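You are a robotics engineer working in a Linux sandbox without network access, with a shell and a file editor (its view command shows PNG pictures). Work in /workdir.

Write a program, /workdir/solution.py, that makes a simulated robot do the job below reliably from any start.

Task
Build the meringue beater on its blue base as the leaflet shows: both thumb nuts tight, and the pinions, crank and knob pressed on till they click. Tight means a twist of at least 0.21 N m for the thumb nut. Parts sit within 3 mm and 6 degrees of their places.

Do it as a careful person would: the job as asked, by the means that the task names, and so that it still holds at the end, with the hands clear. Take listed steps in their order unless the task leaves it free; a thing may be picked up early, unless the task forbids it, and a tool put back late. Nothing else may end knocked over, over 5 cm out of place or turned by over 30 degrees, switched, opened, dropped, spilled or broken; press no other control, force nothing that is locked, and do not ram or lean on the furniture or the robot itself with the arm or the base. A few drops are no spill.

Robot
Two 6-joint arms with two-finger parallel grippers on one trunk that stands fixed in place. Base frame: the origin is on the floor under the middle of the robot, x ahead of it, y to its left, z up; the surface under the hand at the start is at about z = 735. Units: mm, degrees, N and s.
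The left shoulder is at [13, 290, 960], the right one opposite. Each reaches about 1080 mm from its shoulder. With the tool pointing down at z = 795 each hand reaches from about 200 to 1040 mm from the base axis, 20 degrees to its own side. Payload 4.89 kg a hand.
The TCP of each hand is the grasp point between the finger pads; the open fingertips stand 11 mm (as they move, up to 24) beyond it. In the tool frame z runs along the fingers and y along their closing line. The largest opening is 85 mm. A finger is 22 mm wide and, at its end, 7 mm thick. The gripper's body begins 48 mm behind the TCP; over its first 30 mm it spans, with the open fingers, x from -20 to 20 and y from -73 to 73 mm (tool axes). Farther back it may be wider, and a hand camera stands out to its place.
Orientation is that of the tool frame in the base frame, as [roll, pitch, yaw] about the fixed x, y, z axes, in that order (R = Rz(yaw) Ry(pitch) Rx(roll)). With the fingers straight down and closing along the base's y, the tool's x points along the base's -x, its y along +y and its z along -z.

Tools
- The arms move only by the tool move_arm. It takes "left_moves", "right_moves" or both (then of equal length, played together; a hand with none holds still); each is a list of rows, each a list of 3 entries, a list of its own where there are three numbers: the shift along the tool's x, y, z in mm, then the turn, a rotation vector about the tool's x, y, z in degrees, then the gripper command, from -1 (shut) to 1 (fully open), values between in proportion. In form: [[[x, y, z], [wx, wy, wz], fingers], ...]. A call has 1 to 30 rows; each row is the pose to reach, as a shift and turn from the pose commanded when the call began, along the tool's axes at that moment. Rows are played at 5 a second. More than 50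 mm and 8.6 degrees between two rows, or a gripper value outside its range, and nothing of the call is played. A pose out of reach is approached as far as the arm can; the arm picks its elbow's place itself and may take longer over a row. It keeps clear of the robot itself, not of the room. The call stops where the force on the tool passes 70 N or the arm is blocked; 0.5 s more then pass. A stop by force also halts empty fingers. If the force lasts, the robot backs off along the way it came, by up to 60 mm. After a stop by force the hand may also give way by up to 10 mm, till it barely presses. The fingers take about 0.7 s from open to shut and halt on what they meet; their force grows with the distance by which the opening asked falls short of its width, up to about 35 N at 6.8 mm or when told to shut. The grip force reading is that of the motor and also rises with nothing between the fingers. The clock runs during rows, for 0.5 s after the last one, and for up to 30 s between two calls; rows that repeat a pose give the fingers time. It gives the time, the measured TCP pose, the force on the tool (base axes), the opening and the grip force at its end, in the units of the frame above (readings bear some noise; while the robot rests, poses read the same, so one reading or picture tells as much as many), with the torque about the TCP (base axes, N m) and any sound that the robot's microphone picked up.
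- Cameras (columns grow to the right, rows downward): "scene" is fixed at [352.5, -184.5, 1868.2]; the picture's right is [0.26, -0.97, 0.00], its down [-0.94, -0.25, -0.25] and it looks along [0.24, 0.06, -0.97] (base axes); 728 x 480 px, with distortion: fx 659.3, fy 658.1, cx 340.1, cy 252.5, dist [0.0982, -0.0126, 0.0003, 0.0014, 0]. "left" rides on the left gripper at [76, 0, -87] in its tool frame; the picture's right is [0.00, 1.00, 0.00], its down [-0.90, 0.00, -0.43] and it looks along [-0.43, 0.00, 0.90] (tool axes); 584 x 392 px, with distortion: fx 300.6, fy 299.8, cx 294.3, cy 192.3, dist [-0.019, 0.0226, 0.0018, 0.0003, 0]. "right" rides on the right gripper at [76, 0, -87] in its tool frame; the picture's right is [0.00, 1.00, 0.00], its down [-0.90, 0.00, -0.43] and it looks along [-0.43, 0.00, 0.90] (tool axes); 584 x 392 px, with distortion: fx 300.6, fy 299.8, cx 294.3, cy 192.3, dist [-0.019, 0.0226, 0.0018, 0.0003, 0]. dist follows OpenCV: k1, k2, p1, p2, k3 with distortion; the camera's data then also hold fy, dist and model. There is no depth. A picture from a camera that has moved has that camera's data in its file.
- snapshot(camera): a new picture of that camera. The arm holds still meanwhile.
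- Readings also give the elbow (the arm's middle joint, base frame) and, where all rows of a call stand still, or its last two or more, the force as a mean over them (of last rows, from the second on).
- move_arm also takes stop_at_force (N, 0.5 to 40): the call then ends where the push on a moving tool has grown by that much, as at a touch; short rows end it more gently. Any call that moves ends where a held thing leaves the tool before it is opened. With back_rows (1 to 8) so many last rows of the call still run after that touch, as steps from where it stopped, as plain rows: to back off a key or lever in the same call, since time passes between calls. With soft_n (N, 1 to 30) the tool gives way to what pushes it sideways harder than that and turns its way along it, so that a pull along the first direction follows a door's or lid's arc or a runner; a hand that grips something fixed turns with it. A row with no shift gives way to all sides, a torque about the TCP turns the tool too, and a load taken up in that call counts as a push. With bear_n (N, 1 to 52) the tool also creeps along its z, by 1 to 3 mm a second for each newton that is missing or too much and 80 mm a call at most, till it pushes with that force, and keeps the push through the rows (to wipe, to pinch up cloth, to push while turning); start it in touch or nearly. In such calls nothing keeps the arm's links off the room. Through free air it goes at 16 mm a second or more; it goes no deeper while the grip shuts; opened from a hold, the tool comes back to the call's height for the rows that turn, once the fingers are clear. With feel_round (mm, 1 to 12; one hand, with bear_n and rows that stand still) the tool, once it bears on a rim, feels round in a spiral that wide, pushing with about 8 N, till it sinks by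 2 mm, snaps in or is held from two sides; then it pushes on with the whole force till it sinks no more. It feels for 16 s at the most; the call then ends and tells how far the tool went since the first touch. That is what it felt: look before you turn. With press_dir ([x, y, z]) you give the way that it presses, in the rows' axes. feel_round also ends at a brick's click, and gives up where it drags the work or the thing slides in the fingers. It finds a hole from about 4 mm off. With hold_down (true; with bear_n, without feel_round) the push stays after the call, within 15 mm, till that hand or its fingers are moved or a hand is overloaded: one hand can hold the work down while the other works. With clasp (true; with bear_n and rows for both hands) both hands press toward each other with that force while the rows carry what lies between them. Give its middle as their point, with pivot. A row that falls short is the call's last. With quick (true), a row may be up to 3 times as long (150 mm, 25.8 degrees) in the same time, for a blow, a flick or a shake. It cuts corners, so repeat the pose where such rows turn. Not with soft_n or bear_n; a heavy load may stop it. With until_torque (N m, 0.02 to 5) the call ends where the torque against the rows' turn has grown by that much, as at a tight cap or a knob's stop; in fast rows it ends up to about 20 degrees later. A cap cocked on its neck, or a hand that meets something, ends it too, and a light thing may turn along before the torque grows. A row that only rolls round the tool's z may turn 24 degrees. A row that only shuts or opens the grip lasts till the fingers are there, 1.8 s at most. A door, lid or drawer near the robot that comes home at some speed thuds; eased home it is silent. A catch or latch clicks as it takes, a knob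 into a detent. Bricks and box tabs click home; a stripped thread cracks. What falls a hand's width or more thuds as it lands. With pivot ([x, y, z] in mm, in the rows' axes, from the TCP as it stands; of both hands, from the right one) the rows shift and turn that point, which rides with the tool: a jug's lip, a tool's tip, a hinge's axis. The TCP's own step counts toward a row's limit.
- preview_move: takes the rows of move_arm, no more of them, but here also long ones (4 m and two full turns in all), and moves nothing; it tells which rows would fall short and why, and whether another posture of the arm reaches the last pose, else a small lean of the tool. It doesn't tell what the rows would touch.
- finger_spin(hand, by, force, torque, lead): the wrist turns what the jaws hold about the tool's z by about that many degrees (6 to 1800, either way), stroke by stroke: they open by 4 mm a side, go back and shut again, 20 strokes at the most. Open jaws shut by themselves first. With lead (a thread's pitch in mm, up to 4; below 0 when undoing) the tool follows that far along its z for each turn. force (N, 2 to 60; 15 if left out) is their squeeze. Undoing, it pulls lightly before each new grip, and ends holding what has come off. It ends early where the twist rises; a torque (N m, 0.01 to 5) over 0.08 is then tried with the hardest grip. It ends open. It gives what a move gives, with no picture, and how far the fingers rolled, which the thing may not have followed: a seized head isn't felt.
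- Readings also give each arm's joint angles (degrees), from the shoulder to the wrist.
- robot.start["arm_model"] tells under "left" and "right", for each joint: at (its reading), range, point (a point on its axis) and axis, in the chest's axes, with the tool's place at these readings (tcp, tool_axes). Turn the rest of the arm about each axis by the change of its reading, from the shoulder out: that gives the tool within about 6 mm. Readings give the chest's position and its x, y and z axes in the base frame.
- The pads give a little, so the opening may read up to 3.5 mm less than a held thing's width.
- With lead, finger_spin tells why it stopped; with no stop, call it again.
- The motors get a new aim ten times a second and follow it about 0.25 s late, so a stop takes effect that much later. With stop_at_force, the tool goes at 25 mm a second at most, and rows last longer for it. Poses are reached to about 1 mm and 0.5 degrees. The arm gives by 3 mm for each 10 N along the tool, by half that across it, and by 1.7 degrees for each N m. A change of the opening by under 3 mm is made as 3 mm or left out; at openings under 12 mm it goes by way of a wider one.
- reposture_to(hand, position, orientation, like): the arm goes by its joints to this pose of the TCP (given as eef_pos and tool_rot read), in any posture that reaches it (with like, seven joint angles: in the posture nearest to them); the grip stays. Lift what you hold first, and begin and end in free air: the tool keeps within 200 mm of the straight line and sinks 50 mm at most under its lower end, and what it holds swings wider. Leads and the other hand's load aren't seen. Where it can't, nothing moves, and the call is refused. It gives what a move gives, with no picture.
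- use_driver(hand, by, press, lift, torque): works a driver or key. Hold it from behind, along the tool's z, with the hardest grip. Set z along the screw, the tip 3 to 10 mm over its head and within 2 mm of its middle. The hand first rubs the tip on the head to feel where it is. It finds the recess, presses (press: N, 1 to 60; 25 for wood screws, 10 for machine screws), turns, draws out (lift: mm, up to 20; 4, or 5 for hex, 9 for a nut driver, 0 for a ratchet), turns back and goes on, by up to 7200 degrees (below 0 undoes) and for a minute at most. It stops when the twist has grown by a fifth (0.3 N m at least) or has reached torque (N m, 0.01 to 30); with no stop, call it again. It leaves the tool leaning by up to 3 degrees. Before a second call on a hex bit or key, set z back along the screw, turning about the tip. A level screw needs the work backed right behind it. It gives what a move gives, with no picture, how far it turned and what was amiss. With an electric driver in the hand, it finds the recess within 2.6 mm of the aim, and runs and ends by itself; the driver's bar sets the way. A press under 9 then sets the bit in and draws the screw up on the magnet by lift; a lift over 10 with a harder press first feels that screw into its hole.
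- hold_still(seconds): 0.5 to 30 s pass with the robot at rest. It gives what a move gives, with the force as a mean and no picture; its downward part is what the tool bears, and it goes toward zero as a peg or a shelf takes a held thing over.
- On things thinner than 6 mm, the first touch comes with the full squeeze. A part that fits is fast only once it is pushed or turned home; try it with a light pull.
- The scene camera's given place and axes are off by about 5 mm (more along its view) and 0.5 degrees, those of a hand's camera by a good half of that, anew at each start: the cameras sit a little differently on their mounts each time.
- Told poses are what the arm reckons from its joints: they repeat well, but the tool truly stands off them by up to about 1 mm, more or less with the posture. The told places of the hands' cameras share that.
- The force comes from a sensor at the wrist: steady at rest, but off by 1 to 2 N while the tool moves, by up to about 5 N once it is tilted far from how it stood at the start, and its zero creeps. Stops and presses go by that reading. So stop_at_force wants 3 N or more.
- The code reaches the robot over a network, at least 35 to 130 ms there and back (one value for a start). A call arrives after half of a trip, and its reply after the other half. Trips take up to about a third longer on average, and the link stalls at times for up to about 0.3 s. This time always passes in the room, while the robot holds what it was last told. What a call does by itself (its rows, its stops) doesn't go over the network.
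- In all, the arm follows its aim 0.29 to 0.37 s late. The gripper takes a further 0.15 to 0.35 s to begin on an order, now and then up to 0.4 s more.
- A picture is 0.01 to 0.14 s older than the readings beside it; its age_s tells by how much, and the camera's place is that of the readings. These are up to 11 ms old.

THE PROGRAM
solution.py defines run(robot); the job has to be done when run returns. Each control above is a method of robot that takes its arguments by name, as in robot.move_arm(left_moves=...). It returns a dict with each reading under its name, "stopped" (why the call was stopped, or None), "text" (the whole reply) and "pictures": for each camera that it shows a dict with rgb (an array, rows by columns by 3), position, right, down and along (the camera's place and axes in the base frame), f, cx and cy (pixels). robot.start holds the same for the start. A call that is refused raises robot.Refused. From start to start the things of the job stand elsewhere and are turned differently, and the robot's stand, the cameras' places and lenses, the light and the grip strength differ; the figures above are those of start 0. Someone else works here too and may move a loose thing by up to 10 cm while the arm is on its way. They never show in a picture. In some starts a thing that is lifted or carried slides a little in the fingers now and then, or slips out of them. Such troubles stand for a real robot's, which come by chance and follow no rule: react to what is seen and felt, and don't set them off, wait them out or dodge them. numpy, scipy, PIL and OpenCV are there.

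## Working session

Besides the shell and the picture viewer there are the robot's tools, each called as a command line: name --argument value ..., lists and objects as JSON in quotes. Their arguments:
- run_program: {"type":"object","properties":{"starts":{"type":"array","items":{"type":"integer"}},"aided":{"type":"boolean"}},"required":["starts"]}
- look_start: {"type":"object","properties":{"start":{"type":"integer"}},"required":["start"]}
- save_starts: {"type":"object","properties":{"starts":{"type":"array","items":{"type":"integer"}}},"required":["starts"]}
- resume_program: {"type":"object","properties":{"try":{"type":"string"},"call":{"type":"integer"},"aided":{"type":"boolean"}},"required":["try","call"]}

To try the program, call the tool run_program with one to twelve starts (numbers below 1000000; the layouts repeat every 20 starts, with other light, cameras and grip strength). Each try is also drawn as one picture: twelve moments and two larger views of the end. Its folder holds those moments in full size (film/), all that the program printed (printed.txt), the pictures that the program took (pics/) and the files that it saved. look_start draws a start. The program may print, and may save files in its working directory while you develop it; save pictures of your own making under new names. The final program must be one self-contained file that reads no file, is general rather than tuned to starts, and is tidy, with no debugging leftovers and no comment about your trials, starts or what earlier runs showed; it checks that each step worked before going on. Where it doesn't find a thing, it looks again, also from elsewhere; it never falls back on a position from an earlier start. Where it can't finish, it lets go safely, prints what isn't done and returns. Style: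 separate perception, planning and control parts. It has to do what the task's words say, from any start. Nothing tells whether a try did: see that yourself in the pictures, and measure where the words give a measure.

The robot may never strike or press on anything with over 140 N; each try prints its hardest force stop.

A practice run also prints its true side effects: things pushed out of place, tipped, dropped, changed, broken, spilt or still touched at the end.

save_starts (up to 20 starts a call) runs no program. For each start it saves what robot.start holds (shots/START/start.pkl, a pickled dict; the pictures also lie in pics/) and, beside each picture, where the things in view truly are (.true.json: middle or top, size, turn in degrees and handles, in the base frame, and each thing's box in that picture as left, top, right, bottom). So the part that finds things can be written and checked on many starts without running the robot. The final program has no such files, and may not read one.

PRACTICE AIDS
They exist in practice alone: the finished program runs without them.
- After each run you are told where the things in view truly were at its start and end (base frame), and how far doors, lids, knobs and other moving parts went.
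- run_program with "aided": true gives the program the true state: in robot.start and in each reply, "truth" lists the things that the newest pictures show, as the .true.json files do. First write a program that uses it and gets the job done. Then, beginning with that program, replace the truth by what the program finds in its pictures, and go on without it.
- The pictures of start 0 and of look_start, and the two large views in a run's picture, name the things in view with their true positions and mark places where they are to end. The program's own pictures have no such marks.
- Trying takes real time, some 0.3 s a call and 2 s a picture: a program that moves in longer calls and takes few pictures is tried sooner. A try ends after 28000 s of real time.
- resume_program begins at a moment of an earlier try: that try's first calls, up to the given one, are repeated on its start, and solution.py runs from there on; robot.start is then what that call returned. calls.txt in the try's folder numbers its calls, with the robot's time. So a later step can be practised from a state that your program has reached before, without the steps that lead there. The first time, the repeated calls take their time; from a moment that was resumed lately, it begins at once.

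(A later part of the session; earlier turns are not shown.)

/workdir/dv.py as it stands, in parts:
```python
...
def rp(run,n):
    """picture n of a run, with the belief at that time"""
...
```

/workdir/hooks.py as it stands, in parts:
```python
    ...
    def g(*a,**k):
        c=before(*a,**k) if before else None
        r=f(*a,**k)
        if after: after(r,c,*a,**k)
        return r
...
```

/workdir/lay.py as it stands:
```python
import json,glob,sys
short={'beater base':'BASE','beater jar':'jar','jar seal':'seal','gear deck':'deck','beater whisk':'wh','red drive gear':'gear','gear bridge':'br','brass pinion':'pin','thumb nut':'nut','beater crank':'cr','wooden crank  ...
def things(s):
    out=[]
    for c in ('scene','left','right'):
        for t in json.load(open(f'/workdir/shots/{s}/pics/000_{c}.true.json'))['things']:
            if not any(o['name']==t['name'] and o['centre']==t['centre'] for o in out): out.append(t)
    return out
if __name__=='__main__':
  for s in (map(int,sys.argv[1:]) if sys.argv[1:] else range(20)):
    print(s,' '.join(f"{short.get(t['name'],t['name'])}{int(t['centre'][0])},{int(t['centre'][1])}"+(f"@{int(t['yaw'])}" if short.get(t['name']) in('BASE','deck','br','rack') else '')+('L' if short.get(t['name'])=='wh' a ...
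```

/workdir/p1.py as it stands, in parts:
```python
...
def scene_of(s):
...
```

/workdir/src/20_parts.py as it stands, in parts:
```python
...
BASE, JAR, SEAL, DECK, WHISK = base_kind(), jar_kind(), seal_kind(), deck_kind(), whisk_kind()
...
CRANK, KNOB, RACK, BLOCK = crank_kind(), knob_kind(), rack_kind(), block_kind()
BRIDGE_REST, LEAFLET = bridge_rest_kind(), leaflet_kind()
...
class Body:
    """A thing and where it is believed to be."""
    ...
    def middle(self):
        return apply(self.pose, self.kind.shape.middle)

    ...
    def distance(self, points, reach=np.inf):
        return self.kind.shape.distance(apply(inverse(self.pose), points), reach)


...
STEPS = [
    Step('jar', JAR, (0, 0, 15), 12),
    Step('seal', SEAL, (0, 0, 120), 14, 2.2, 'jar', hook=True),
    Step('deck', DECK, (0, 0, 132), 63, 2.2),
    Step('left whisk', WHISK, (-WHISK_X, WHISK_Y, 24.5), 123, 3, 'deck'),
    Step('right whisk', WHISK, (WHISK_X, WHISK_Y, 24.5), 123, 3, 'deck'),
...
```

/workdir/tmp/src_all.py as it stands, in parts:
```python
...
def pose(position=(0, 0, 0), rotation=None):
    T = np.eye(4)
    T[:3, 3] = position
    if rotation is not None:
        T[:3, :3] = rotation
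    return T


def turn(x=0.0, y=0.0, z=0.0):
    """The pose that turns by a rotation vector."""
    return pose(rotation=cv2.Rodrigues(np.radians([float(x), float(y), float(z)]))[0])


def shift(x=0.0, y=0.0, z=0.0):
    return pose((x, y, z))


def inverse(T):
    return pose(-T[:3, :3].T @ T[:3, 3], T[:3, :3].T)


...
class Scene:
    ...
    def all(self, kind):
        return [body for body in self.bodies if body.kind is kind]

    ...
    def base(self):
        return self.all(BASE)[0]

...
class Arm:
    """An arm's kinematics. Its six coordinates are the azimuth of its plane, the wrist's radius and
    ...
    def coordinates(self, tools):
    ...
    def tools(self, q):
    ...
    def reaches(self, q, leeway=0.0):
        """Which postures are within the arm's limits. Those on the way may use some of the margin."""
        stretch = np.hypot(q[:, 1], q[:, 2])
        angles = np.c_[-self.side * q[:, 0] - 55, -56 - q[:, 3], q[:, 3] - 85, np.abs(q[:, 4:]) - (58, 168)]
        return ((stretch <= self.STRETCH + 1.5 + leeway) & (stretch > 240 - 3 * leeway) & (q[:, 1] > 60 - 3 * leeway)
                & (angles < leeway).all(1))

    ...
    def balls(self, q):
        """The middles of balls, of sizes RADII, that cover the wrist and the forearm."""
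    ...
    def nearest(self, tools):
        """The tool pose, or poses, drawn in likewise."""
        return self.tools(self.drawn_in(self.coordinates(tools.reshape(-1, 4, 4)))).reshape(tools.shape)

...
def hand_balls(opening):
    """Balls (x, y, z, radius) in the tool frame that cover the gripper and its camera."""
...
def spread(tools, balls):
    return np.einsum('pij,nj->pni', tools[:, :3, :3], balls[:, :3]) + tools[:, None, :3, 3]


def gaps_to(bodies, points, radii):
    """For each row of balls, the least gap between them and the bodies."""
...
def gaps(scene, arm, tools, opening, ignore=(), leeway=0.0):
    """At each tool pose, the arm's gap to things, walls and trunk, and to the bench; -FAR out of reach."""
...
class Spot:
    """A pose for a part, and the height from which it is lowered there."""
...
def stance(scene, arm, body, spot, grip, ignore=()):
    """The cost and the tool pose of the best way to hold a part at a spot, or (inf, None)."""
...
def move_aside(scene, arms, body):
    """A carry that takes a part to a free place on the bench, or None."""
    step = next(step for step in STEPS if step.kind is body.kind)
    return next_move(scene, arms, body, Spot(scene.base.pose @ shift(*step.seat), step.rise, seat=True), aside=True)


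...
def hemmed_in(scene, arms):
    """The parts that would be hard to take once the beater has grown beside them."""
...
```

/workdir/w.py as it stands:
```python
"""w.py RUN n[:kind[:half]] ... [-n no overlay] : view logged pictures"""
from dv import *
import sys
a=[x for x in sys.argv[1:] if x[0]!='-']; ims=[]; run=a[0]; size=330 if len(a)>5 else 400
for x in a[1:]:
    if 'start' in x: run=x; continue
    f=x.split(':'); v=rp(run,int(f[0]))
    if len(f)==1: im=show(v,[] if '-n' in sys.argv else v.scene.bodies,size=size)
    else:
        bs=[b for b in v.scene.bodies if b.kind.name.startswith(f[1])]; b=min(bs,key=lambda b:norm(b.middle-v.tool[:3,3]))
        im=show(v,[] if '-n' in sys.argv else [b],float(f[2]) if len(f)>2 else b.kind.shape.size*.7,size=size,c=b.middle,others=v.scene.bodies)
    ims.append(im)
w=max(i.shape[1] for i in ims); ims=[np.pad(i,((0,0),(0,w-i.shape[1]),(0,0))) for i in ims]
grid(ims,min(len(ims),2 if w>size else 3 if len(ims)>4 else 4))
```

```bash
cd /workdir && cat src/40_planning.py; head -30 runs/016_start8/log.txt | cut -c1-170
```

```text
# ----------------------------------------------------------------------------
# Planning, part 1: what an arm reaches and what it would touch
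# ----------------------------------------------------------------------------

ROW_SHIFT, ROW_TURN = 46.0, 8.0
FAR = 60.0                  # gaps wider than this all count the same
TRAVEL_HEIGHT = 235.0       # long ways pass this far above the bench
BACK_OFF = 60.0             # the hand waits this far back along its fingers
STRAIGHT = 20.0             # and covers so much of that way exactly along them
TRUNK = np.array([130.0, 330.0, 905.0])     # how far the robot's body reaches ahead, aside and up


class Arm:
    """An arm's kinematics. Its six coordinates are the azimuth of its plane, the wrist's radius and
    height in that plane, the tool's elevation in the plane and sway out of it, and the tool's roll."""

    UPPER_ARM, FOREARM, OFFSET, WRIST, HAND, STRETCH = 425.0, 392.0, 134.0, 100.0, 242.0, 811.0
    RADII = np.array([62, 52, 62, 52, 62, 50, 50, 52, 54, 56, 70], float)

    def __init__(self, side):
        self.side = side
        self.root = np.array([60.0, 420.0 * side, 960.0])

    @staticmethod
    def axes(azimuth, elevation):
        """Outward along the plane, across it, and along the middle link of the wrist."""
        out = np.stack([np.cos(azimuth), np.sin(azimuth), np.zeros_like(azimuth)], -1)
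        return out, np.cross(UP, out), np.cos(elevation)[:, None] * out + np.sin(elevation)[:, None] * UP

    def coordinates(self, tools):
        x, z = tools[:, :3, 0], tools[:, :3, 2]
        d = tools[:, :3, 3] - self.HAND * z - self.root
        azimuth = np.arctan2(d[:, 1], d[:, 0]) + np.arcsin(self.side * self.OFFSET / np.maximum(norm(d[:, :2]), 135))
        elevation = np.arctan2(z[:, 0] * np.cos(azimuth) + z[:, 1] * np.sin(azimuth), -z[:, 2])
        out, across, link = self.axes(azimuth, elevation)
        wrist = d - self.WRIST * link
        sway = np.arcsin(np.clip((z * across).sum(1), -1, 1))
        roll = np.arctan2((x * np.cross(z, link)).sum(1), -(x * link).sum(1))
        return np.c_[np.degrees(azimuth), (wrist * out).sum(1), wrist[:, 2], np.degrees([elevation, sway, roll]).T]

    def tools(self, q):
        out, across, link = self.axes(np.radians(q[:, 0]), np.radians(q[:, 3]))
        sway, roll = np.radians(q[:, 4:5]), np.radians(q[:, 5:6])
        z = np.cos(sway) * np.cross(across, link) + np.sin(sway) * across
        x = np.sin(roll) * np.cross(z, link) - np.cos(roll) * link
        tools = np.tile(np.eye(4), (len(q), 1, 1))
        tools[:, :3, :3] = np.stack([x, np.cross(z, x), z], -1)
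        tools[:, :3, 3] = (self.root + q[:, 1:2] * out + q[:, 2:3] * UP - self.side * self.OFFSET * across
                           + self.WRIST * link + self.HAND * z)
        return tools

    def reaches(self, q, leeway=0.0):
        """Which postures are within the arm's limits. Those on the way may use some of the margin."""
        stretch = np.hypot(q[:, 1], q[:, 2])
        angles = np.c_[-self.side * q[:, 0] - 55, -56 - q[:, 3], q[:, 3] - 85, np.abs(q[:, 4:]) - (58, 168)]
        return ((stretch <= self.STRETCH + 1.5 + leeway) & (stretch > 240 - 3 * leeway) & (q[:, 1] > 60 - 3 * leeway)
                & (angles < leeway).all(1))

    def effort(self, q):
        """How awkward postures are."""
        stretch = np.hypot(q[:, 1], q[:, 2])
        return (np.maximum(stretch - 760, 0) / 40 + stretch / 1000 + (q[:, 5] / 150) ** 4
                + np.maximum(-q[:, 3], 0) / 40 + np.abs(q[:, 4]) / 60)

    def balls(self, q):
        """The middles of balls, of sizes RADII, that cover the wrist and the forearm."""
        out, across, link = self.axes(np.radians(q[:, 0]), np.radians(q[:, 3]))
        stretch = np.hypot(q[:, 1], q[:, 2])
        cosine = (self.UPPER_ARM ** 2 + stretch ** 2 - self.FOREARM ** 2) / (2 * self.UPPER_ARM * stretch)
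        rise = (np.arctan2(q[:, 2], q[:, 1]) + np.arccos(np.clip(cosine, -1, 1)))[:, None]
        elbow = self.root + self.UPPER_ARM * (np.cos(rise) * out + np.sin(rise) * UP)
        first = self.root + q[:, 1:2] * out + q[:, 2:3] * UP
        second = first - self.side * self.OFFSET * across
        third = second + self.WRIST * link
        return np.stack([third, (second + third) / 2, second, (first + second) / 2, first]
                        + [first + t * (elbow - first) for t in np.linspace(1 / 6, 1, 6)], 1)

    def drawn_in(self, q):
        """The postures with the wrist drawn in as far as the arm's length demands."""
        radius = np.minimum(q[:, 1], np.sqrt(np.maximum(self.STRETCH ** 2 - q[:, 2] ** 2, 0)))
        return np.c_[q[:, 0], radius, q[:, 2:]]

    def nearest(self, tools):
        """The tool pose, or poses, drawn in likewise."""
        return self.tools(self.drawn_in(self.coordinates(tools.reshape(-1, 4, 4)))).reshape(tools.shape)

    def backed_off(self, tools):
        return self.nearest(tools @ shift(z=-BACK_OFF))


@lru_cache(maxsize=None)
def hand_balls(opening):
    """Balls (x, y, z, radius) in the tool frame that cover the gripper and its camera."""
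    y, tip = opening / 2, fingertip(opening)
    finger = [(x, y + t, tip - back, 0) for x in np.linspace(-PAD_WIDTH / 2, PAD_WIDTH / 2, 5)
              for t in (0, PAD_THICKNESS) for back in (0, 6, 14, 24, PAD_LENGTH)]
    finger += [(0, y + 6.5, tip - back, 7.5) for back in (13, 21, 29)]
    finger += [(0, y + 17, tip - 47, 18), (0, y / 2 + 30, -60, 25), (0, 45, -84, 31), (0, 15, -70, 27)]
    body = [(0, 0, -108, 45), (0, 0, -150, 48), (0, 0, -195, 50), (82, 0, -100, 30), (50, 0, -112, 23),
            (-42, 0, -102, 31)]
    return np.vstack([finger, np.array(finger) * (1, -1, 1, 1), body])


def load_balls(kind, held):
    """The same for a thing that is held."""
    skin = kind.shape.skin[::len(kind.shape.skin) // 260 + 1]
    return np.c_[apply(held, skin), np.zeros(len(skin))]


def spread(tools, balls):
    return np.einsum('pij,nj->pni', tools[:, :3, :3], balls[:, :3]) + tools[:, None, :3, 3]


def gaps_to(bodies, points, radii):
    """For each row of balls, the least gap between them and the bodies."""
    flat, sizes = points.reshape(-1, 3), np.tile(radii, len(points))
    least = np.full(len(flat), FAR)
    for body in bodies:
        corners = apply(body.pose, body.kind.shape.corners)
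        outside = np.maximum(corners.min(0) - flat, flat - corners.max(0)).max(1)
        near = np.flatnonzero(outside - sizes < least)
        if len(near):
            least[near] = np.minimum(least[near], body.distance(flat[near]) - sizes[near])
    return least.reshape(len(points), -1).min(1)


def gaps(scene, arm, tools, opening, ignore=(), leeway=0.0):
    """At each tool pose, the arm's gap to things, walls and trunk, and to the bench; -FAR out of reach."""
    q = arm.coordinates(tools)
    ok = arm.reaches(q, leeway)
    things, bench = np.full(len(q), -FAR), np.full(len(q), -FAR)
    if ok.any():
        balls = hand_balls(round(opening))
        points = np.concatenate([spread(tools[ok], balls), arm.balls(q[ok])], 1)
        radii = np.r_[balls[:, 3], arm.RADII]
        to_trunk = norm(np.maximum(np.where((0, 1, 0), np.abs(points), points) - TRUNK, 0))
        things[ok] = np.minimum(gaps_to([b for b in scene.bodies if b not in ignore], points, radii),
                                (np.minimum(scene.bench.to_walls(points), to_trunk) - radii).min(1))
        bench[ok] = (points[..., 2] - radii).min(1) - scene.floor
    return things, bench


def distrust(scene, tools):
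    """A cost for tool poses that are like those at which something has just gone wrong."""
    costs = np.zeros(len(tools))
    for T in scene.shunned:
        costs += 5 * ((np.abs(tools - T)[:, :3, :3].max((1, 2)) < 0.35) & (norm((tools - T)[:, :3, 3]) < 130))
    return costs


def load_gaps(scene, tools, load, held):
    """At each tool pose, a held body's gap to the other things and the bench."""
    points = spread(tools, load_balls(load.kind, held))
    others = [body for body in scene.bodies if body is not load]
    return np.minimum(gaps_to(others, points, np.zeros(points.shape[1])), points[..., 2].min(1) - BENCH_Z)


def route(scene, arm, start, goal, opening, load=None, held=None):
    """Rows that lead from one tool pose to another, slowly where they pass close to something."""
    ends = np.array([start, goal])
    q_ends = arm.coordinates(ends)
    balls = np.vstack([hand_balls(round(opening))] + ([load_balls(load.kind, held)] if load else []))
    lowest = (spread(ends, balls)[..., 2] - balls[:, 3]).min(1) - BENCH_Z
    long_way = norm((goal - start)[:2, 3]) > 160
    best = None
    for top in (TRAVEL_HEIGHT, 280, 330) + ((190, 140) if long_way else (0, lowest.max(), lowest.max() + 50, 190)):
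        high = q_ends + np.outer(np.maximum(top - lowest, 0), [0, 0, 1, 0, 0, 0])
        corners = [q_ends[0], high[0], high[1], q_ends[1]]
        q = np.vstack([np.linspace(a, b, int(np.abs((b - a) / (0.7, 8, 8, 2, 2, 4)).max()) + 2)
                       for a, b in zip(corners, corners[1:])])
        tools = arm.tools(arm.drawn_in(q))
        free = np.minimum(*gaps(scene, arm, tools, opening, [load], leeway=5))
        if load:
            free = np.minimum(free, load_gaps(scene, tools, load, held))
        leaving = norm(tools[:, :3, 3] - start[:3, 3]) < 25
        if free[-1] <= 0 or (free < np.where(leaving, min(free[0] - 1, 3), min(free[-1] - 1, 3))).any():
            continue
        steps = np.linalg.inv(tools[:-1]) @ tools[1:]
        room = np.minimum(minimum_filter1d(free, 5), 12 + norm(tools[:, :3, 3] - goal[:3, 3]))
        stride = np.clip(6 + 0.9 * room[1:], 6, ROW_SHIFT)
        spans = np.maximum(norm(steps[:, :3, 3]) / stride,
                           np.degrees(Rotation.from_matrix(steps[:, :3, :3]).magnitude()) / ROW_TURN)
        clock = np.r_[0, np.cumsum(spans + 1e-6)]
        cost = clock[-1] + 2 * spans[free[1:] < 15].sum() + 100 * (long_way and top < TRAVEL_HEIGHT)
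        if best is None or cost < best[0]:
            best = cost, clock, tools
    if best is None:
        return None
    _, clock, tools = best
    at = np.interp(np.linspace(0, clock[-1], int(clock[-1]) + 2)[1:-1], clock, np.arange(len(clock)))
    return [blend(tools[int(i)], tools[int(i) + 1], i % 1) for i in at] + [goal]


def viewpoints(scene, arm, point, distance, marks=None, ignore=()):
    """Tool poses, the best first, from which the open hand's camera sees a point and the marks round it."""
    azimuth = np.degrees(np.arctan2(*(point - arm.root)[1::-1]))
    sight = (turn(y=10) @ NOMINAL_MOUNT)[:3, 2]
    options = [(lean, farther, turn(z=azimuth) @ turn(y=-lean) @ turn(z=roll) @ turn(y=180))
               for lean in (0, 15, 30) for farther in (1, 1.3, 1.7) for roll in range(-150, 151, 30)]
    tools = np.array([shift(*point) @ T @ shift(*(-sight * distance * farther - NOMINAL_MOUNT[:3, 3]))
                      for _, farther, T in options])
    free = np.minimum(*gaps(scene, arm, tools, FULL_OPENING))
    costs = (np.array([lean / 20 + 4 * (farther - 1) for lean, farther, _ in options])
             + arm.effort(arm.coordinates(tools)) + np.maximum(30 - free, 0) / 8 + distrust(scene, tools))
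    chosen = [i for i in np.argsort(costs) if free[i] > 12][:24]
    marks = point[None] if marks is None else marks
    others = [body for body in scene.bodies if body not in ignore]
    for i in chosen:
        costs[i] += 12 * (1 - in_sight((tools[i] @ NOMINAL_MOUNT)[:3, 3], marks, others).mean())
    return [(costs[i], tools[i]) for i in sorted(chosen, key=lambda i: costs[i])]
   9.3 mount left [ 74.7  -1.1 -87.9] 0.99
  20.1 mount right [ 74.2   1.5 -89.1] 0.93
  20.1    p5 detect leaflet 1.38/0.91@1049,-81 1.10/0.64@1253,321 0.68/0.25@820,-32
  20.1    p5 detect base 1.61/0.75@821,-95 0.64/0.21@885,-339 0.60/0.13@823,-42
  20.1    p5 detect deck 1.63/0.78@891,-335 1.06/0.48@892,-335
  20.1    p5 detect rack 1.30/0.62@835,255 0.57/0.19@835,222 0.57/0.14@786,-336
  20.1    p5 detect seal 1.50/0.76@873,111
  20.1    p5 detect gear 0.95/0.19@614,-120 0.73/0.01@612,-117 0.71/0.01@614,-123
  20.1    p5 detect bridge 1.81/0.88@780,-359 1.06/0.48@779,-359 0.97/0.38@779,-361
  20.1    p5 detect jar 0.90/0.44@547,107
  20.1    p5 detect nut 1.63/0.81@623,8 1.59/0.78@696,-353 0.82/0.27@1142,118
  20.1    p5 detect pinion 1.09/0.27@741,127 0.97/0.14@930,-199
  20.1    p5 detect whisk 1.60/0.65@877,111 1.58/0.68@769,57 0.63/0.11@1033,151
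  20.1    p5 detect crank 1.24/0.43@551,-404 1.11/0.41@550,-401 1.10/0.43@551,-404
  20.1    p5 detect block 1.89/0.69@688,-275
  20.1    p5 detect knob 0.85/0.35@929,-46 0.84/0.34@929,-46 0.53/0.16@927,-57
  55.9    p7 detect knob 1.10/0.45@929,-46 1.09/0.45@929,-46 0.86/0.31@922,-47
  55.9 front -0.55
  55.9 CARRY jar R lean 0 cost 2 from [546.7 106.9] to seat
  67.3    p9 detect jar 0.84/0.47@547,107
  72.2    p10 refit [-0.  -0.   0.4] [ 0.  -0.1 -1.4] [547.  106.7   1. ] h-0.8 t0.1
  79.1   took jar lean 0 r [498.3 108.3 846.5] w4.0 F[0.5 0.2 0.3] load [547.1 106.7   1.4] h-2.1 t0.2
  85.2    p11 in hand [0.2 0.4 2.2] [-0. -0.  0.] sup 0.31
  85.2    p11 track True [821.1 -94.8   0.3] h-91.8 t0.0 
  94.2    p12 track True [821.1 -94.8   0.7] h-91.9 t0.0 
  97.8   let go r [775.6 -80.4 861.5] w4.0 F[-1.5 -0.8  1.8] load [821.8 -94.6  14.4] h-16.9 t0.3
 103.5   p13 seated jar True [0.3 0.2 0.6] tilt 0.5 yaw 74.9 sup 0.43 col 1.00 | true z 806 tilt 0
 103.5 CARRY whisk L lean 42 cost 23 from [877.4 111.5] to [540.   30.1  13.4] h90.0 t86.7
 113.5    OFF [ 1.6 -1.9  3.8] [ 308.4 -448.1 1076.2] 18 time: 113.5|left_eef_pos: [310.4, 449.7, 1080.4]|left_tool_rot: [180.0, 0.0, 180.0]|left_ft_force: [0.0, 0.3, -0.
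 126.9    p15 detect whisk 1.65/0.70@877,111 0.42/0.22@800,-41 0.38/0.14@926,95
```

```bash
cd /workdir && cat > k1.py <<'E'
from dv import *
arms=[Arm(1),Arm(-1)]
for n in (8,110):
    v=rp('016_start8',n); sc=v.scene
    print([(b.kind.name,b.middle.round(),b.built_in) for b in sc.bodies if b.kind in (KNOB,BASE,CRANK,LEAFLET)])
    k=sc.all(KNOB)[0]
    print('hemmed',[b.kind.name for b in hemmed_in(sc,arms)])
    print([(a.side,g.lean,round(stance(sc,a,k,Spot(k.pose),g)[0],1)) for a in arms for g in KNOB.grips if np.isfinite(stance(sc,a,k,Spot(k.pose),g)[0])])
    later = copy(sc)
    later.bodies = [other for other in sc.bodies if not other.loose]
    later.bodies += [Body(step.kind, sc.base.pose @ shift(*step.seat)) for step in STEPS[:-1]]
    print('later',[(a.side,g.lean,round(stance(later,a,k,Spot(k.pose),g)[0],1)) for a in arms for g in KNOB.grips if np.isfinite(stance(later,a,k,Spot(k.pose),g)[0])])
    m=move_aside(sc,arms,k); print(m and (m.cost,m.grip.lean))
E
python3 k1.py; grep -nE "CARRY|TROUBLE|ANEW|PRESS|SCREW" runs/016_start8/log.txt | cut -c1-130 | head -40
```

```text
[('leaflet', array([1049.,  -81.,  869.]), False), ('base', array([821., -95., 831.]), True), ('crank', array([ 551., -404.,  744.]), False), ('knob', array([929., -46., 747.]), False)]
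hemmed ['knob']
[]
later []
None
[('leaflet', array([1049.,  -81.,  869.]), False), ('base', array([822., -95., 830.]), True), ('crank', array([ 841., -119.,  924.]), True), ('knob', array([929., -46., 747.]), False)]
hemmed ['deck', 'seal', 'gear', 'jar', 'nut', 'pinion', 'pinion', 'whisk', 'whisk', 'knob']
[]
later []
None
19:  55.9 CARRY jar R lean 0 cost 2 from [546.7 106.9] to seat
28: 103.5 CARRY whisk L lean 42 cost 23 from [877.4 111.5] to [540.   30.1  13.4] h90.0 t86.7
35: 158.6 CARRY seal L lean 0 cost 11 from [873.2 110.7] to seat
46: 214.2 CARRY deck R lean 0 cost 2 from [ 891.4 -335.1] to seat
58: 272.6 CARRY whisk R lean 0 cost 5 from [769.4  57.2] to seat
70: 337.8 CARRY whisk L lean 30 cost 11 from [540. 100.] to seat
80: 400.7 CARRY pinion R lean 0 cost 7 from [741.2 127. ] to seat
90: 459.7 PRESS left pinion
97: 486.5 CARRY pinion R lean 0 cost 8 from [ 930.2 -198.6] to seat
106: 536.7 PRESS right pinion
115: 564.4 CARRY gear R lean 0 cost 4 from [ 614. -120.] to seat
124: 607.1 CARRY bridge R lean 0 cost 11 from [ 779.6 -359.5] to seat
134: 650.6 CARRY nut L lean 15 cost 10 from [622.9   7.9] to seat
144: 699.9 SCREW left thumb nut
152: 901.8 CARRY nut R lean 0 cost 8 from [ 696.  -352.5] to seat
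155: 926.3 TROUBLE the fingers missed the nut
157: 931.7 CARRY nut R lean 0 cost 8 from [ 695.7 -353. ] to seat
168: 988.1 SCREW right thumb nut
176:1174.0 CARRY crank R lean 70 cost 19 from [ 551.2 -404. ] to [ 560.  -160.     3.7] h90.0 t22.0
182:1225.2 CARRY crank R lean 0 cost 6 from [ 560. -137.] to seat
191:1271.2 PRESS crank
203:1393.0 TROUBLE the knob cannot be found or taken
211:1480.2 TROUBLE the knob cannot be found or taken
219:1578.1 TROUBLE the knob cannot be found or taken
227:1665.3 TROUBLE the knob cannot be found or taken
235:1762.8 TROUBLE the knob cannot be found or taken
243:1850.5 TROUBLE the knob cannot be found or taken
251:1948.1 TROUBLE the knob cannot be found or taken
259:2035.3 TROUBLE the knob cannot be found or taken
267:2133.0 TROUBLE the knob cannot be found or taken
275:2220.0 TROUBLE the knob cannot be found or taken
276:2220.0 TROUBLE the knob cannot be found or taken
```

```bash
cd /workdir && python3 w.py 016_start8 6 7 && cat p1.py all2.sh
```

```text
from dv import *
import sys
from lay import things
NAMES={'base':'beater base','jar':'beater jar','seal':'jar seal','deck':'gear deck','whisk':'beater whisk','gear':'red drive gear','bridge':'gear bridge','pinion':'brass pinion','nut':'thumb nut','crank':'beater crank','knob':'wooden crank knob'}
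def scene_of(s):
    lo,hi,B=pickle.load(open(f'tmp/scene{s}.pkl','rb')); sc=Scene(); sc.bench=Bench(lo,hi)
    V=survey_views(s); tr=[x for v in V for x in v.truth]
    for n,T in B:
        b=Body(KINDS[n],T)
        if n in NAMES:
            t=min([x for x in tr if x['name']==NAMES[n]],key=lambda x:norm(b.middle[:2]-x['centre'][:2]))
            if norm(b.middle[:2]-t['centre'][:2])>30:
                if n=='whisk': b.pose=shift(878,35,739)@turn(z=-42)@WHISK.rests[2].pose
                else: b.pose=shift(*(t['centre'][:2]-b.middle[:2]))@b.pose
        sc.bodies.append(b); b.built_in=n=='base'
    ev=front_evidence(sc.base,V,sc.others(sc.base))
    if ev<0: sc.base.pose=sc.base.pose@turn(z=180)
    t=[x for x in tr if x['name']=='beater base'][0]
    return sc,f"ev {abs(ev):.2f} yawerr {wrap(heading(sc.base.pose)-t['yaw']):.0f}"
if __name__=='__main__':
  arms=[Arm(1),Arm(-1)]
  for s in map(int,sys.argv[1:]):
    sc,out=scene_of(s); out=''; t0=time.time(); at={a:shift(300,450*a.side,1080)@turn(y=180) for a in arms}
    if out_of_reach(arms,sc.base.pose)>0:
        goal=tow_goal(sc,arms); m=plan_tow(sc,arms,goal); out+=f' tow{(goal-sc.base.pose)[:2,3]} {m and m.grip.point}'; sc.base.pose=goal
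    for b in hemmed_in(sc,arms):
        m=move_aside(sc,arms,b); out+=f' EARLY {b.kind.name} '+(f'{m.grip.lean}c{m.cost:.0f}' if m else 'NONE')
        if m: b.pose=m.spot.pose
    for st in STEPS:
        for k in range(4):
            t=time.time(); m=plan_step(sc,arms,st); t=time.time()-t
            if m is None:
                out+=f' [{st.name}: NONE]'; b=[b for b in sc.all(st.kind) if not b.built_in][0]; b.pose=sc.seat(st); b.built_in=True; sc.built[st.name]=b; break
            b=m.body; g=m.grip; c,place=stance(sc,m.arm,b,m.spot,g)
            vp=viewpoints(sc,m.arm,b.middle,130+.55*b.kind.shape.size,ignore=[b])
            r1=vp and route(sc,m.arm,at[m.arm],vp[0][1],85.2); r2=vp and route(sc,m.arm,vp[0][1],m.pick@shift(z=-60),g.opening)
            up=shift(z=20)@m.pick; hov=shift(z=m.spot.rise+35)@place; hov=m.arm.tools(m.arm.drawn_in(m.arm.coordinates(hov[None])))[0]
            r3=route(sc,m.arm,up,hov,g.width,b,g.held)
            at[m.arm]=place@shift(z=-60)
            flag=''.join(n for n,r in zip('abc',(r1,r2,r3)) if not r)
            if flag or g.lean or m.cost>11.5 or not m.spot.seat: out+=f" {b.kind.name}{'' if m.spot.seat else '>bench'}:{'LR'[m.arm.side<0]}{g.lean}c{m.cost:.0f}"+('!'+flag if flag else '')
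            b.pose=place@g.held if m.spot.settled is None else m.spot.settled
            if m.spot.seat:
                sc.build_in(st,b); g=st.press or st.screw
                if g and not plan_hold(sc,arms,st,[g]): out+=f' NOFINISH {st.name}'
                break
    print(s,f'{time.time()-t0:.0f}s',out,flush=True)
python3 $1 0 1 2 3 4 5 6 7 8 9 > tmp/o1.txt 2>&1 &
python3 $1 10 11 12 13 14 15 16 17 18 19 > tmp/o2.txt 2>&1; wait; cat tmp/o1.txt tmp/o2.txt
```

View /workdir/tmp/a.png

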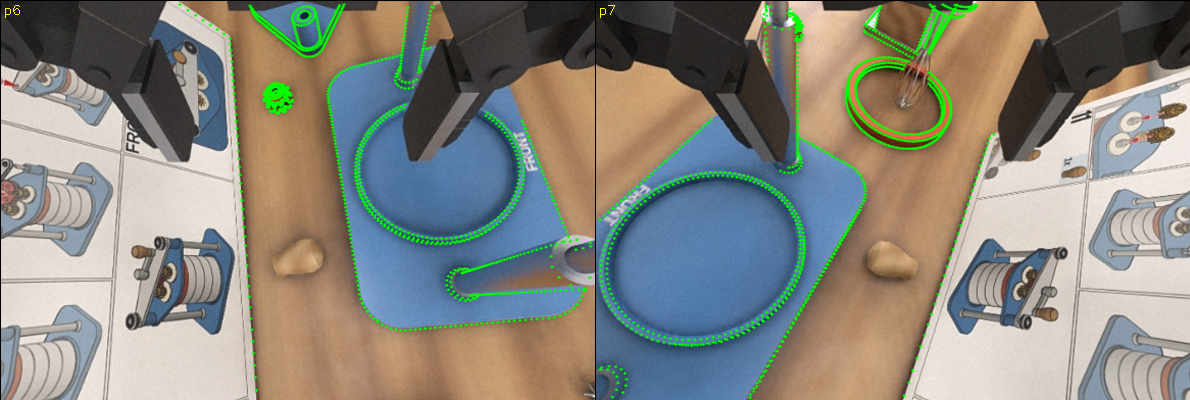

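```bash
cd /workdir && cat > k1.py <<'E'
from dv import *
arms=[Arm(1),Arm(-1)]
v=rp('016_start8',8); sc=v.scene
k=sc.all(KNOB)[0]; print(k.pose)
from p1 import scene_of
s2,_=scene_of(8); print(s2.all(KNOB)[0].pose, sc.all(LEAFLET)[0].pose, s2.all(LEAFLET)[0].pose)
for arm in arms:
  for g in KNOB.grips:
    spins=np.arange(0,360,15); tools=np.array([k.pose@turn(z=s) for s in spins])@inverse(g.held)
    ok=arm.reaches(arm.coordinates(tools))&arm.reaches(arm.coordinates(shift(z=20)@tools))&(tools[:,2,2]<-.4)
    for s,T in zip(spins[ok],tools[ok]):
        gs=[(gaps_to([b],spread(T[None],hand_balls(round(g.opening))),hand_balls(round(g.opening))[:,3])[0],b.kind.name) for b in sc.bodies if b is not k]
        th,be=gaps(sc,arm,np.array([T,T@shift(z=-20),arm.nearest(T@shift(z=-60)),shift(z=20)@T]),g.opening,[k])
        if be[0]>0 and th[0]>-12: print(arm.side,g.lean,s,T[:3,2],th.round(1),be[0].round(1),min(gs))
E
python3 k1.py
```

```text
[[ -0.15   0.15  -0.98 946.33]
 [ -0.02  -0.99  -0.15 -43.5 ]
 [ -0.99  -0.     0.15 743.95]
 [  0.     0.     0.     1.  ]]
[[ -0.14   0.33  -0.93 940.79]
 [ -0.05  -0.94  -0.33 -41.25]
 [ -0.99  -0.     0.15 743.93]
 [  0.     0.     0.     1.  ]] [[ -0.     0.5   -0.87 973.02]
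 [ -1.    -0.    -0.   -80.38]
 [ -0.     0.87   0.5  739.47]
 [  0.     0.     0.     1.  ]] [[  0.     0.5   -0.87 973.15]
 [ -1.    -0.    -0.   -80.43]
 [ -0.     0.87   0.5  739.62]
 [  0.     0.     0.     1.  ]]
1 55 0 [ 0.44  0.07 -0.89] [ -7.7  -2.3 -14.    0. ] 3.2 (np.float64(-7.652421299137671), 'base')
1 55 180 [ 0.44  0.07 -0.89] [ -7.7  -2.3 -14.    0. ] 3.2 (np.float64(-7.652421299137657), 'base')
-1 55 180 [ 0.44  0.07 -0.89] [ -7.7  -2.3 -14.    0. ] 3.2 (np.float64(-7.652421299137657), 'base')
-1 68 180 [ 0.23  0.04 -0.97] [-3.4 15.4 20.5 13.9] 3.4 (np.float64(12.94147360525082), 'base')
```

```bash
cd /workdir && cat >> k1.py <<'E'
arm=arms[1]; g=[g for g in KNOB.grips if g.lean==68]
for g in g:
  for s in (0,180):
    T=k.pose@turn(z=s)@inverse(g.held); q=arm.coordinates(T[None]); B=arm.balls(q)[0]
    if T[2,2]<-.9: print(q, [(i,(sc.base.distance(B[i:i+1])[0]-arm.RADII[i]).round(1),B[i].round()) for i in range(len(B))])
E
python3 k1.py | tail -3; sed -n '/^def in_sight/,/^class Picture/p' src/30_vision.py | head -30; sed -n 1,400p src/30_vision.py | grep -n "^def \|^class \|    def "
```

```text
-1 68 180 [ 0.23  0.04 -0.97] [-3.4 15.4 20.5 13.9] 3.4 (np.float64(12.94147360525082), 'base')
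[[ 15.62 774.46  14.82  13.4   -1.61 173.26]] [(0, np.float64(27.4), array([863., -56., 998.])), (1, np.float64(26.8), array([817., -69., 986.])), (2, np.float64(31.8), array([770., -82., 975.])), (3, np.float64(9.5), array([ 788., -147.,  975.])), (4, np.float64(-3.4), array([ 806., -211.,  975.])), (5, np.float64(57.0), array([ 746., -228.,  995.])), (6, np.float64(117.2), array([ 686., -245., 1016.])), (7, np.float64(178.2), array([ 627., -262., 1036.])), (8, np.float64(240.3), array([ 567., -278., 1057.])), (9, np.float64(302.8), array([ 507., -295., 1077.])), (10, np.float64(353.5), array([ 447., -312., 1097.]))]
[[ 15.62 774.46  14.82  13.4   -1.61  -6.74]] [(0, np.float64(27.4), array([863., -56., 998.])), (1, np.float64(26.8), array([817., -69., 986.])), (2, np.float64(31.8), array([770., -82., 975.])), (3, np.float64(9.5), array([ 788., -147.,  975.])), (4, np.float64(-3.4), array([ 806., -211.,  975.])), (5, np.float64(57.0), array([ 746., -228.,  995.])), (6, np.float64(117.2), array([ 686., -245., 1016.])), (7, np.float64(178.2), array([ 627., -262., 1036.])), (8, np.float64(240.3), array([ 567., -278., 1057.])), (9, np.float64(302.8), array([ 507., -295., 1077.])), (10, np.float64(353.5), array([ 447., -312., 1097.]))]
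def in_sight(eye, points, bodies):
    """Which points have no opaque body between them and the eye."""
    seen, sight = np.ones(len(points), bool), unit(eye - points)
    for body in bodies:
        if body.kind is JAR:
            continue
        offset = body.middle - points
        along = np.maximum((offset * sight).sum(1), 0)
        near = seen & (norm(offset - sight * along[:, None]) < body.kind.shape.size / 2)
        if near.any():
            rays = points[near, None] + sight[near, None] * RAY_STEPS[:, None]
            seen[near] = body.distance(rays.reshape(-1, 3), 1.0).reshape(near.sum(), -1).min(1) > -0.3
    return seen


class Picture:
9:def in_sight(eye, points, bodies):
24:class Picture:
27:    def __init__(self, data, tool, mount, opening):
34:    def eye(self):
37:    def project(self, points):
47:    def contains(self, pixels, margin=3):
50:    def sample(self, layer, pixels, how=cv2.INTER_LINEAR):
55:    def unmasked(self):
63:    def visible(self, points, bodies):
71:    def ridges(self):
77:    def directions(self):
83:    def normals(self, points, tangents):
88:    def find_edges(self, pixels, normals, reach, ridge=False):
106:def outline_in(picture, kind, T, others=(), limit=600):
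115:def edge_rows(picture, points, tangents, centre, reach, ridge=False):
124:def robust_step(rows, offset, weight, reach, stiffness, pull):
133:def fit(bodies, pictures, freedom, others=(), reaches=(4, 3, 2, 1.5, 1.5), axes=np.eye(3), centre=None):
159:def agreement(directions, normals):
165:def edge_scores(picture, kind, T, others=(), shifts=np.zeros((1, 3)), blur=0.0, limit=600):
181:def support(kind, T, pictures, others=()):
187:def search(kind, T, pictures, others, radius, turns=(0,), step=1.5, keep=1):
200:def pad_edges():
214:def find_mount(shots):
```

```bash
cd /workdir && awk '$1>380' runs/016_start13/log.txt | tail -45 | cut -c1-170; echo; grep -nE "CARRY|TROUBLE|ANEW|PRESS|SCREW|TOW" runs/016_start13/log.txt | cut -c1-130 | head -30
```

```text
 674.2    p76 FIND BEATER False [ 18.4 -79.  -63.7] h104.0 t41.1
 674.2 TROUBLE the beater is not where it was
 674.2 recover
 695.4 Traceback (most recent call last):
  File "solution.py", line 2270, in run
    try: _run(robot)
         ~~~~^^^^^^^
  File "solution.py", line 2200, in run
    job.build()
    ~~~~~~~~~^^
  File "solution.py", line 2181, in build
    self.persist(self.fit_part, step)
    ~~~~~~~~~~~~^^^^^^^^^^^^^^^^^^^^^
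  File "solution.py", line 2165, in persist
    self.recover()
    ~~~~~~~~~~~~^^
  File "solution.py", line 2217, in g
    r=f(*a,**k)
  File "solution.py", line 2156, in recover
    self.find_beater()
    ~~~~~~~~~~~~~~~~^^
  File "solution.py", line 1872, in find_beater
    if not (find_beater(self.scene, pictures) or track_beater(self.scene, pictures)):
            ~~~~~~~~~~~^^^^^^^^^^^^^^^^^^^^^^
  File "solution.py", line 2217, in g
    r=f(*a,**k)
  File "solution.py", line 1125, in find_beater
    for _, T in detect(overview, BASE, loose)[:3]:
                ~~~~~~^^^^^^^^^^^^^^^^^^^^^^^
  File "solution.py", line 2217, in g
    r=f(*a,**k)
  File "solution.py", line 968, in detect
    rough = [(score, T, rest) for rest in kind.rests for score, T in candidates(overview, kind, rest, 6)]
                                                                     ~~~~~~~~~~^^^^^^^^^^^^^^^^^^^^^^^^^
  File "solution.py", line 914, in candidates
    plane, _ = overview.plane(kind.colour, rest.level)
               ~~~~~~~~~~~~~~^^^^^^^^^^^^^^^^^^^^^^^^^
  File "solution.py", line 848, in plane
    pixels, worth = (cv2.resize(grid.astype(np.float32), None, fx=4, fy=4)
    ^^^^^^^^^^^^^
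  File "solution.py", line 848, in <genexpr>
    pixels, worth = (cv2.resize(grid.astype(np.float32), None, fx=4, fy=4)
                     ~~~~~~~~~~^^^^^^^^^^^^^^^^^^^^^^^^^^^^^^^^^^^^^^^^^^^
cv2.error: OpenCV(4.12.0) /io/opencv/modules/imgproc/src/resize.cpp:4208: error: (-215:Assertion failed) !ssize.empty() in function 'resize'
 695.4 END

18:  19.1 TOW 38.5 (array([-42.5, -11.4,   0. ]), (82.0, 0, 42))
28:  83.5 TOW 5.1 (array([-3.9,  0.2,  0. ]), (82.0, 0, 42))
38: 125.8 TOW 4.9 (array([-3.6,  0.1,  0. ]), (82.0, 0, 42))
48: 167.8 TOW 5.1 (array([-3.9,  0.3,  0. ]), (82.0, 0, 42))
58: 209.7 TOW 4.9 (array([-3.9,  0.1,  0. ]), (82.0, 0, 42))
68: 253.7 CARRY jar R lean 0 cost 2 from [714.7 113.8] to seat
77: 299.9 CARRY whisk L lean 87 cost 26 from [879.9  87.8] to [749.9 100.   13.4] h180.0 t86.7
83: 351.5 CARRY seal L lean 0 cost 9 from [894.5 135.3] to seat
96: 410.4 ANEW seal
108: 452.6 CARRY deck R lean 0 cost 2 from [ 890.2 -284.7] to seat
117: 497.0 CARRY whisk R lean 0 cost 4 from [611.6 213.4] to seat
126: 551.6 CARRY whisk L lean 30 cost 11 from [680. 100.] to seat
136: 613.5 CARRY pinion R lean 0 cost 7 from [639.2 -88.7] to seat
145: 670.6 PRESS left pinion
152: 674.2 TROUBLE the beater is not where it was
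```

```bash
cd /workdir && sed -n '18,48p;136,156p' runs/016_start13/log.txt | cut -c1-170; sed -n '115,198p' src/30_vision.py
```

```text
  19.1 TOW 38.5 (array([-42.5, -11.4,   0. ]), (82.0, 0, 42))
  50.8    p7 detect base 1.66/0.73@844,-87 0.67/0.15@897,-92 0.64/0.14@791,-81
  50.8    p7 track True [843.8 -86.7   0. ] h174.2 t0.0 
  50.8    p7 FIND BEATER True [843.8 -86.7   0. ] h174.2 t0.0
  56.4    p8 refit [0.1 0.1 0.2] [-0.1  0.   0. ] [843.8 -86.7   0. ] h174.2 t0.0
  62.9   took base lean 44 r [760.9 -90.7 789.6] w14.1 F[-2.3 -3.1  0.6] load [843.8 -86.7   0.3] h174.2 t0.1
  68.4   let go r [ 722.3 -102.3  789.7] w14.1 F[10.5 -1.6  0.1] load [805.7 -98.5   0.1] h173.9 t0.5
  83.5    p10 detect base 1.61/0.67@806,-92 0.68/0.15@859,-94
  83.5    p10 track True [805.9 -92.1   0.3] h178.5 t0.0 
  83.5    p10 FIND BEATER True [805.9 -92.1   0.3] h178.5 t0.0
  83.5 TOW 5.1 (array([-3.9,  0.2,  0. ]), (82.0, 0, 42))
  92.8    p12 detect base 1.62/0.68@806,-92 0.68/0.14@860,-94
  92.8    p12 track True [805.8 -92.1   0.3] h178.6 t0.0 
  92.8    p12 FIND BEATER True [805.8 -92.1   0.3] h178.6 t0.0
 102.7    p13 refit [-0.1  0.1  0.3] [-0.   0.   0.1] [805.8 -92.1   0.3] h178.6 t0.0
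 109.4   took base lean 44 r [ 723.5 -103.5  790. ] w14.1 F[-4.1 -4.1  1. ] load [805.6 -92.    0.7] h178.6 t0.1
 110.6   let go r [ 723.3 -103.5  790. ] w14.1 F[ 9.8 -3.3  0.4] load [805.6 -92.2  -0.6] h178.5 t0.1
 125.8    p15 detect base 1.62/0.68@806,-92 0.68/0.14@859,-93
 125.8    p15 track True [805.6 -92.    0.2] h178.6 t0.0 
 125.8    p15 FIND BEATER True [805.6 -92.    0.2] h178.6 t0.0
 125.8 TOW 4.9 (array([-3.6,  0.1,  0. ]), (82.0, 0, 42))
 134.8    p17 detect base 1.62/0.68@806,-92 0.68/0.14@858,-93
 134.8    p17 track True [805.8 -92.1   0.4] h178.7 t0.0 
 134.8    p17 FIND BEATER True [805.8 -92.1   0.4] h178.7 t0.0
 144.7    p18 refit [0.  0.2 0. ] [-0.1  0.1  0. ] [805.8 -92.1   0.4] h178.7 t0.0
 151.2   took base lean 44 r [ 723.6 -103.1  790.6] w14.1 F[-2.2 -3.   1.2] load [805.7 -92.1   0.4] h178.7 t0.1
 152.4   let go r [ 723.4 -103.1  790.6] w14.1 F[10.3 -2.9  0.4] load [805.7 -92.    0.7] h178.8 t0.1
 167.8    p20 detect base 1.62/0.68@806,-92 0.68/0.14@859,-94
 167.8    p20 track True [805.9 -92.2   0.3] h178.6 t0.0 
 167.8    p20 FIND BEATER True [805.9 -92.2   0.3] h178.6 t0.0
 167.8 TOW 5.1 (array([-3.9,  0.3,  0. ]), (82.0, 0, 42))
 613.5 CARRY pinion R lean 0 cost 7 from [639.2 -88.7] to seat
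 619.9    OFF [2.3 2.1 3.1] [ 307.7  447.9 1076.9] 21 time: 619.9|left_eef_pos: [307.7, 447.9, 1076.9]|left_tool_rot: [-179.8, 0.4, -179.9]|left_ft_force: [-0.5, 0.3, 0.3
 638.1    p71 detect pinion 1.25/0.35@639,-89 0.02/0.02@574,-95
 646.3    p72 refit [0.  0.  0.3] [ 0.  -0.  -0.1] [639.  -88.9   0.3] h28.3 t0.0
 653.0   took pinion lean 0 r [638.7 -88.9 761.9] w20.9 F[-0.4 -0.1  0.2] load [639.  -88.8   0.6] h28.1 t0.0
 658.5    p73 track True [805.7 -91.4   1.3] h178.9 t2.2 host [-23.1  -9.6  24. ] h179.9 t3.0
 661.0    p74 track True [804.9 -91.5   2.7] h175.9 t3.1 host [-23.1  -8.2  23. ] h179.6 t4.3
 665.5   let go r [825.4 -80.7 911.3] w20.9 F[-0.7 -0.2  3.5] load [825.7 -80.6 150.1] h-3.5 t0.2
 670.6   p75 seated left pinion True [ 0.3  0.5 -0.8] tilt 0.6 yaw 179.8 sup 0.33 col 0.66 | true z 892 tilt 0
 670.6 PRESS left pinion
 674.2    p76 track False [804.9 -91.5   0. ] h175.3 t4.4 host [-24.2  -3.8  20.9] h179.0 t6.1
 674.2    p76 detect base 0.52/0.10@775,-98 0.37/0.00@859,-122 0.32/-0.02@803,-146
 674.2    p76 track False [774.7 -97.7   0. ] h82.4 t8.6 
 674.2    p76 track False [ 858.5 -122.5    0. ] h159.8 t18.1 
 674.2    p76 track False [ 802.9 -145.6   -0. ] h15.5 t36.8 
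 674.2    p76 FIND BEATER False [ 18.4 -79.  -63.7] h104.0 t41.1
 674.2 TROUBLE the beater is not where it was
 674.2 recover
 695.4 Traceback (most recent call last):
  File "solution.py", line 2270, in run
    try: _run(robot)
def edge_rows(picture, points, tangents, centre, reach, ridge=False):
    """Least-squares rows: how a shift and a turn about `centre` would move points onto their edges."""
    pixels, normals = picture.normals(points, tangents)
    offset, weight = picture.find_edges(pixels, normals, reach, ridge)
    slope = np.stack([((picture.project(points + 0.05 * axis) - pixels) * normals).sum(1) / 0.05
                      for axis in np.eye(3)], 1)
    return np.c_[slope, np.radians(np.cross(points - centre, slope))], offset, weight


def robust_step(rows, offset, weight, reach, stiffness, pull):
    """The step that best meets the edges, outliers aside, against a prior that pulls back."""
    step = np.zeros(6)
    for width in (reach, reach / 2, reach / 3):
        w = weight / (1 + ((offset - rows @ step) / width) ** 2) ** 2 / 0.7 ** 2
        step = np.linalg.solve(rows.T @ (rows * w[:, None]) + stiffness, rows.T @ (w * offset) + stiffness @ pull)
    return step


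def fit(bodies, pictures, freedom, others=(), reaches=(4, 3, 2, 1.5, 1.5), axes=np.eye(3), centre=None):
    """The motion that best lays the bodies, as one rigid group, on the pictures' edges.

    freedom: how far they may be off, as three shifts and three turns along `axes`."""
    frame = np.kron(np.eye(2), axes)
    stiffness = frame @ np.diag(1 / np.maximum(freedom, 1e-3) ** 2) @ frame.T
    centre = bodies[0].middle if centre is None else centre
    motion, outlines = pose(), []
    for index, reach in enumerate(reaches):
        if index % 2 == 0:
            moved = [Body(b.kind, motion @ b.pose) for b in bodies]
            outlines = [(picture, body, *outline_in(picture, body.kind, now.pose,
                                                    [b for b in moved if b is not now] + list(others)))
                        for picture in pictures for body, now in zip(bodies, moved)]
        here = apply(motion, centre)
        found = [edge_rows(picture, apply(motion @ body.pose, points), tangents @ (motion @ body.pose)[:3, :3].T,
                           here, reach, body.kind is JAR)
                 for picture, body, points, tangents in outlines if len(points)]
        if not found:
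            break
        pull = -np.r_[here - centre, rotation_vector(motion)]
        step = robust_step(*(np.concatenate(column) for column in zip(*found)), reach, stiffness, pull)
        motion = shift(*step[:3]) @ about(here, turn(*step[3:])) @ motion
    return motion


def agreement(directions, normals):
    """How well each row of sampled edge directions agrees with the expected normals."""
    nx, ny = normals.T
    return (directions[..., 0] * (nx * nx - ny * ny) + directions[..., 1] * 2 * nx * ny).mean(1)


def edge_scores(picture, kind, T, others=(), shifts=np.zeros((1, 3)), blur=0.0, limit=600):
    """How well the picture's edges bear out the thing at each shift from T, and from how many points."""
    points, tangents = outline_in(picture, kind, T, others, limit)
    if len(points) < 8:
        return np.zeros(len(shifts)), 0
    points = apply(T, points)
    pixels, normals = picture.normals(points, tangents @ T[:3, :3].T)
    slopes = np.stack([picture.project(points + axis) - pixels for axis in np.eye(3)])
    pixels = pixels + np.tensordot(shifts, slopes, 1)
    layer = picture.ridges if kind is JAR else picture.directions
    values = picture.sample(cv2.GaussianBlur(layer, (0, 0), blur) if blur else layer, pixels)
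    if kind is JAR:
        return (values / (values + 10)).mean(1), len(points)
    return agreement(values, normals), len(points)


def support(kind, T, pictures, others=()):
    """How well the pictures bear out the thing at T: about 0 where it is not, up to 1."""
    found = [edge_scores(picture, kind, T, others) for picture in pictures]
    return sum(score[0] * count for score, count in found) / (sum(count for _, count in found) + 10)


def search(kind, T, pictures, others, radius, turns=(0,), step=1.5, keep=1):
    """The best poses among level shifts and turns of T, by the pictures' edges."""
    grid = np.arange(-int(radius / step), int(radius / step) + 1) * step
    shifts = np.array([(x, y, 0) for x in grid for y in grid if np.hypot(x, y) <= radius + 1e-6])
    results = []
    for angle in turns:
        turned = about(apply(T, kind.shape.middle), turn(z=angle)) @ T
        found = [edge_scores(picture, kind, turned, others, shifts, 0.8, 260) for picture in pictures]
        scores = sum(score * count for score, count in found) / (sum(count for _, count in found) + 10)
        results.append((scores.max(), shift(*shifts[scores.argmax()]) @ turned))
    return [T for _, T in sorted(results, key=lambda result: -result[0])[:keep]]
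```

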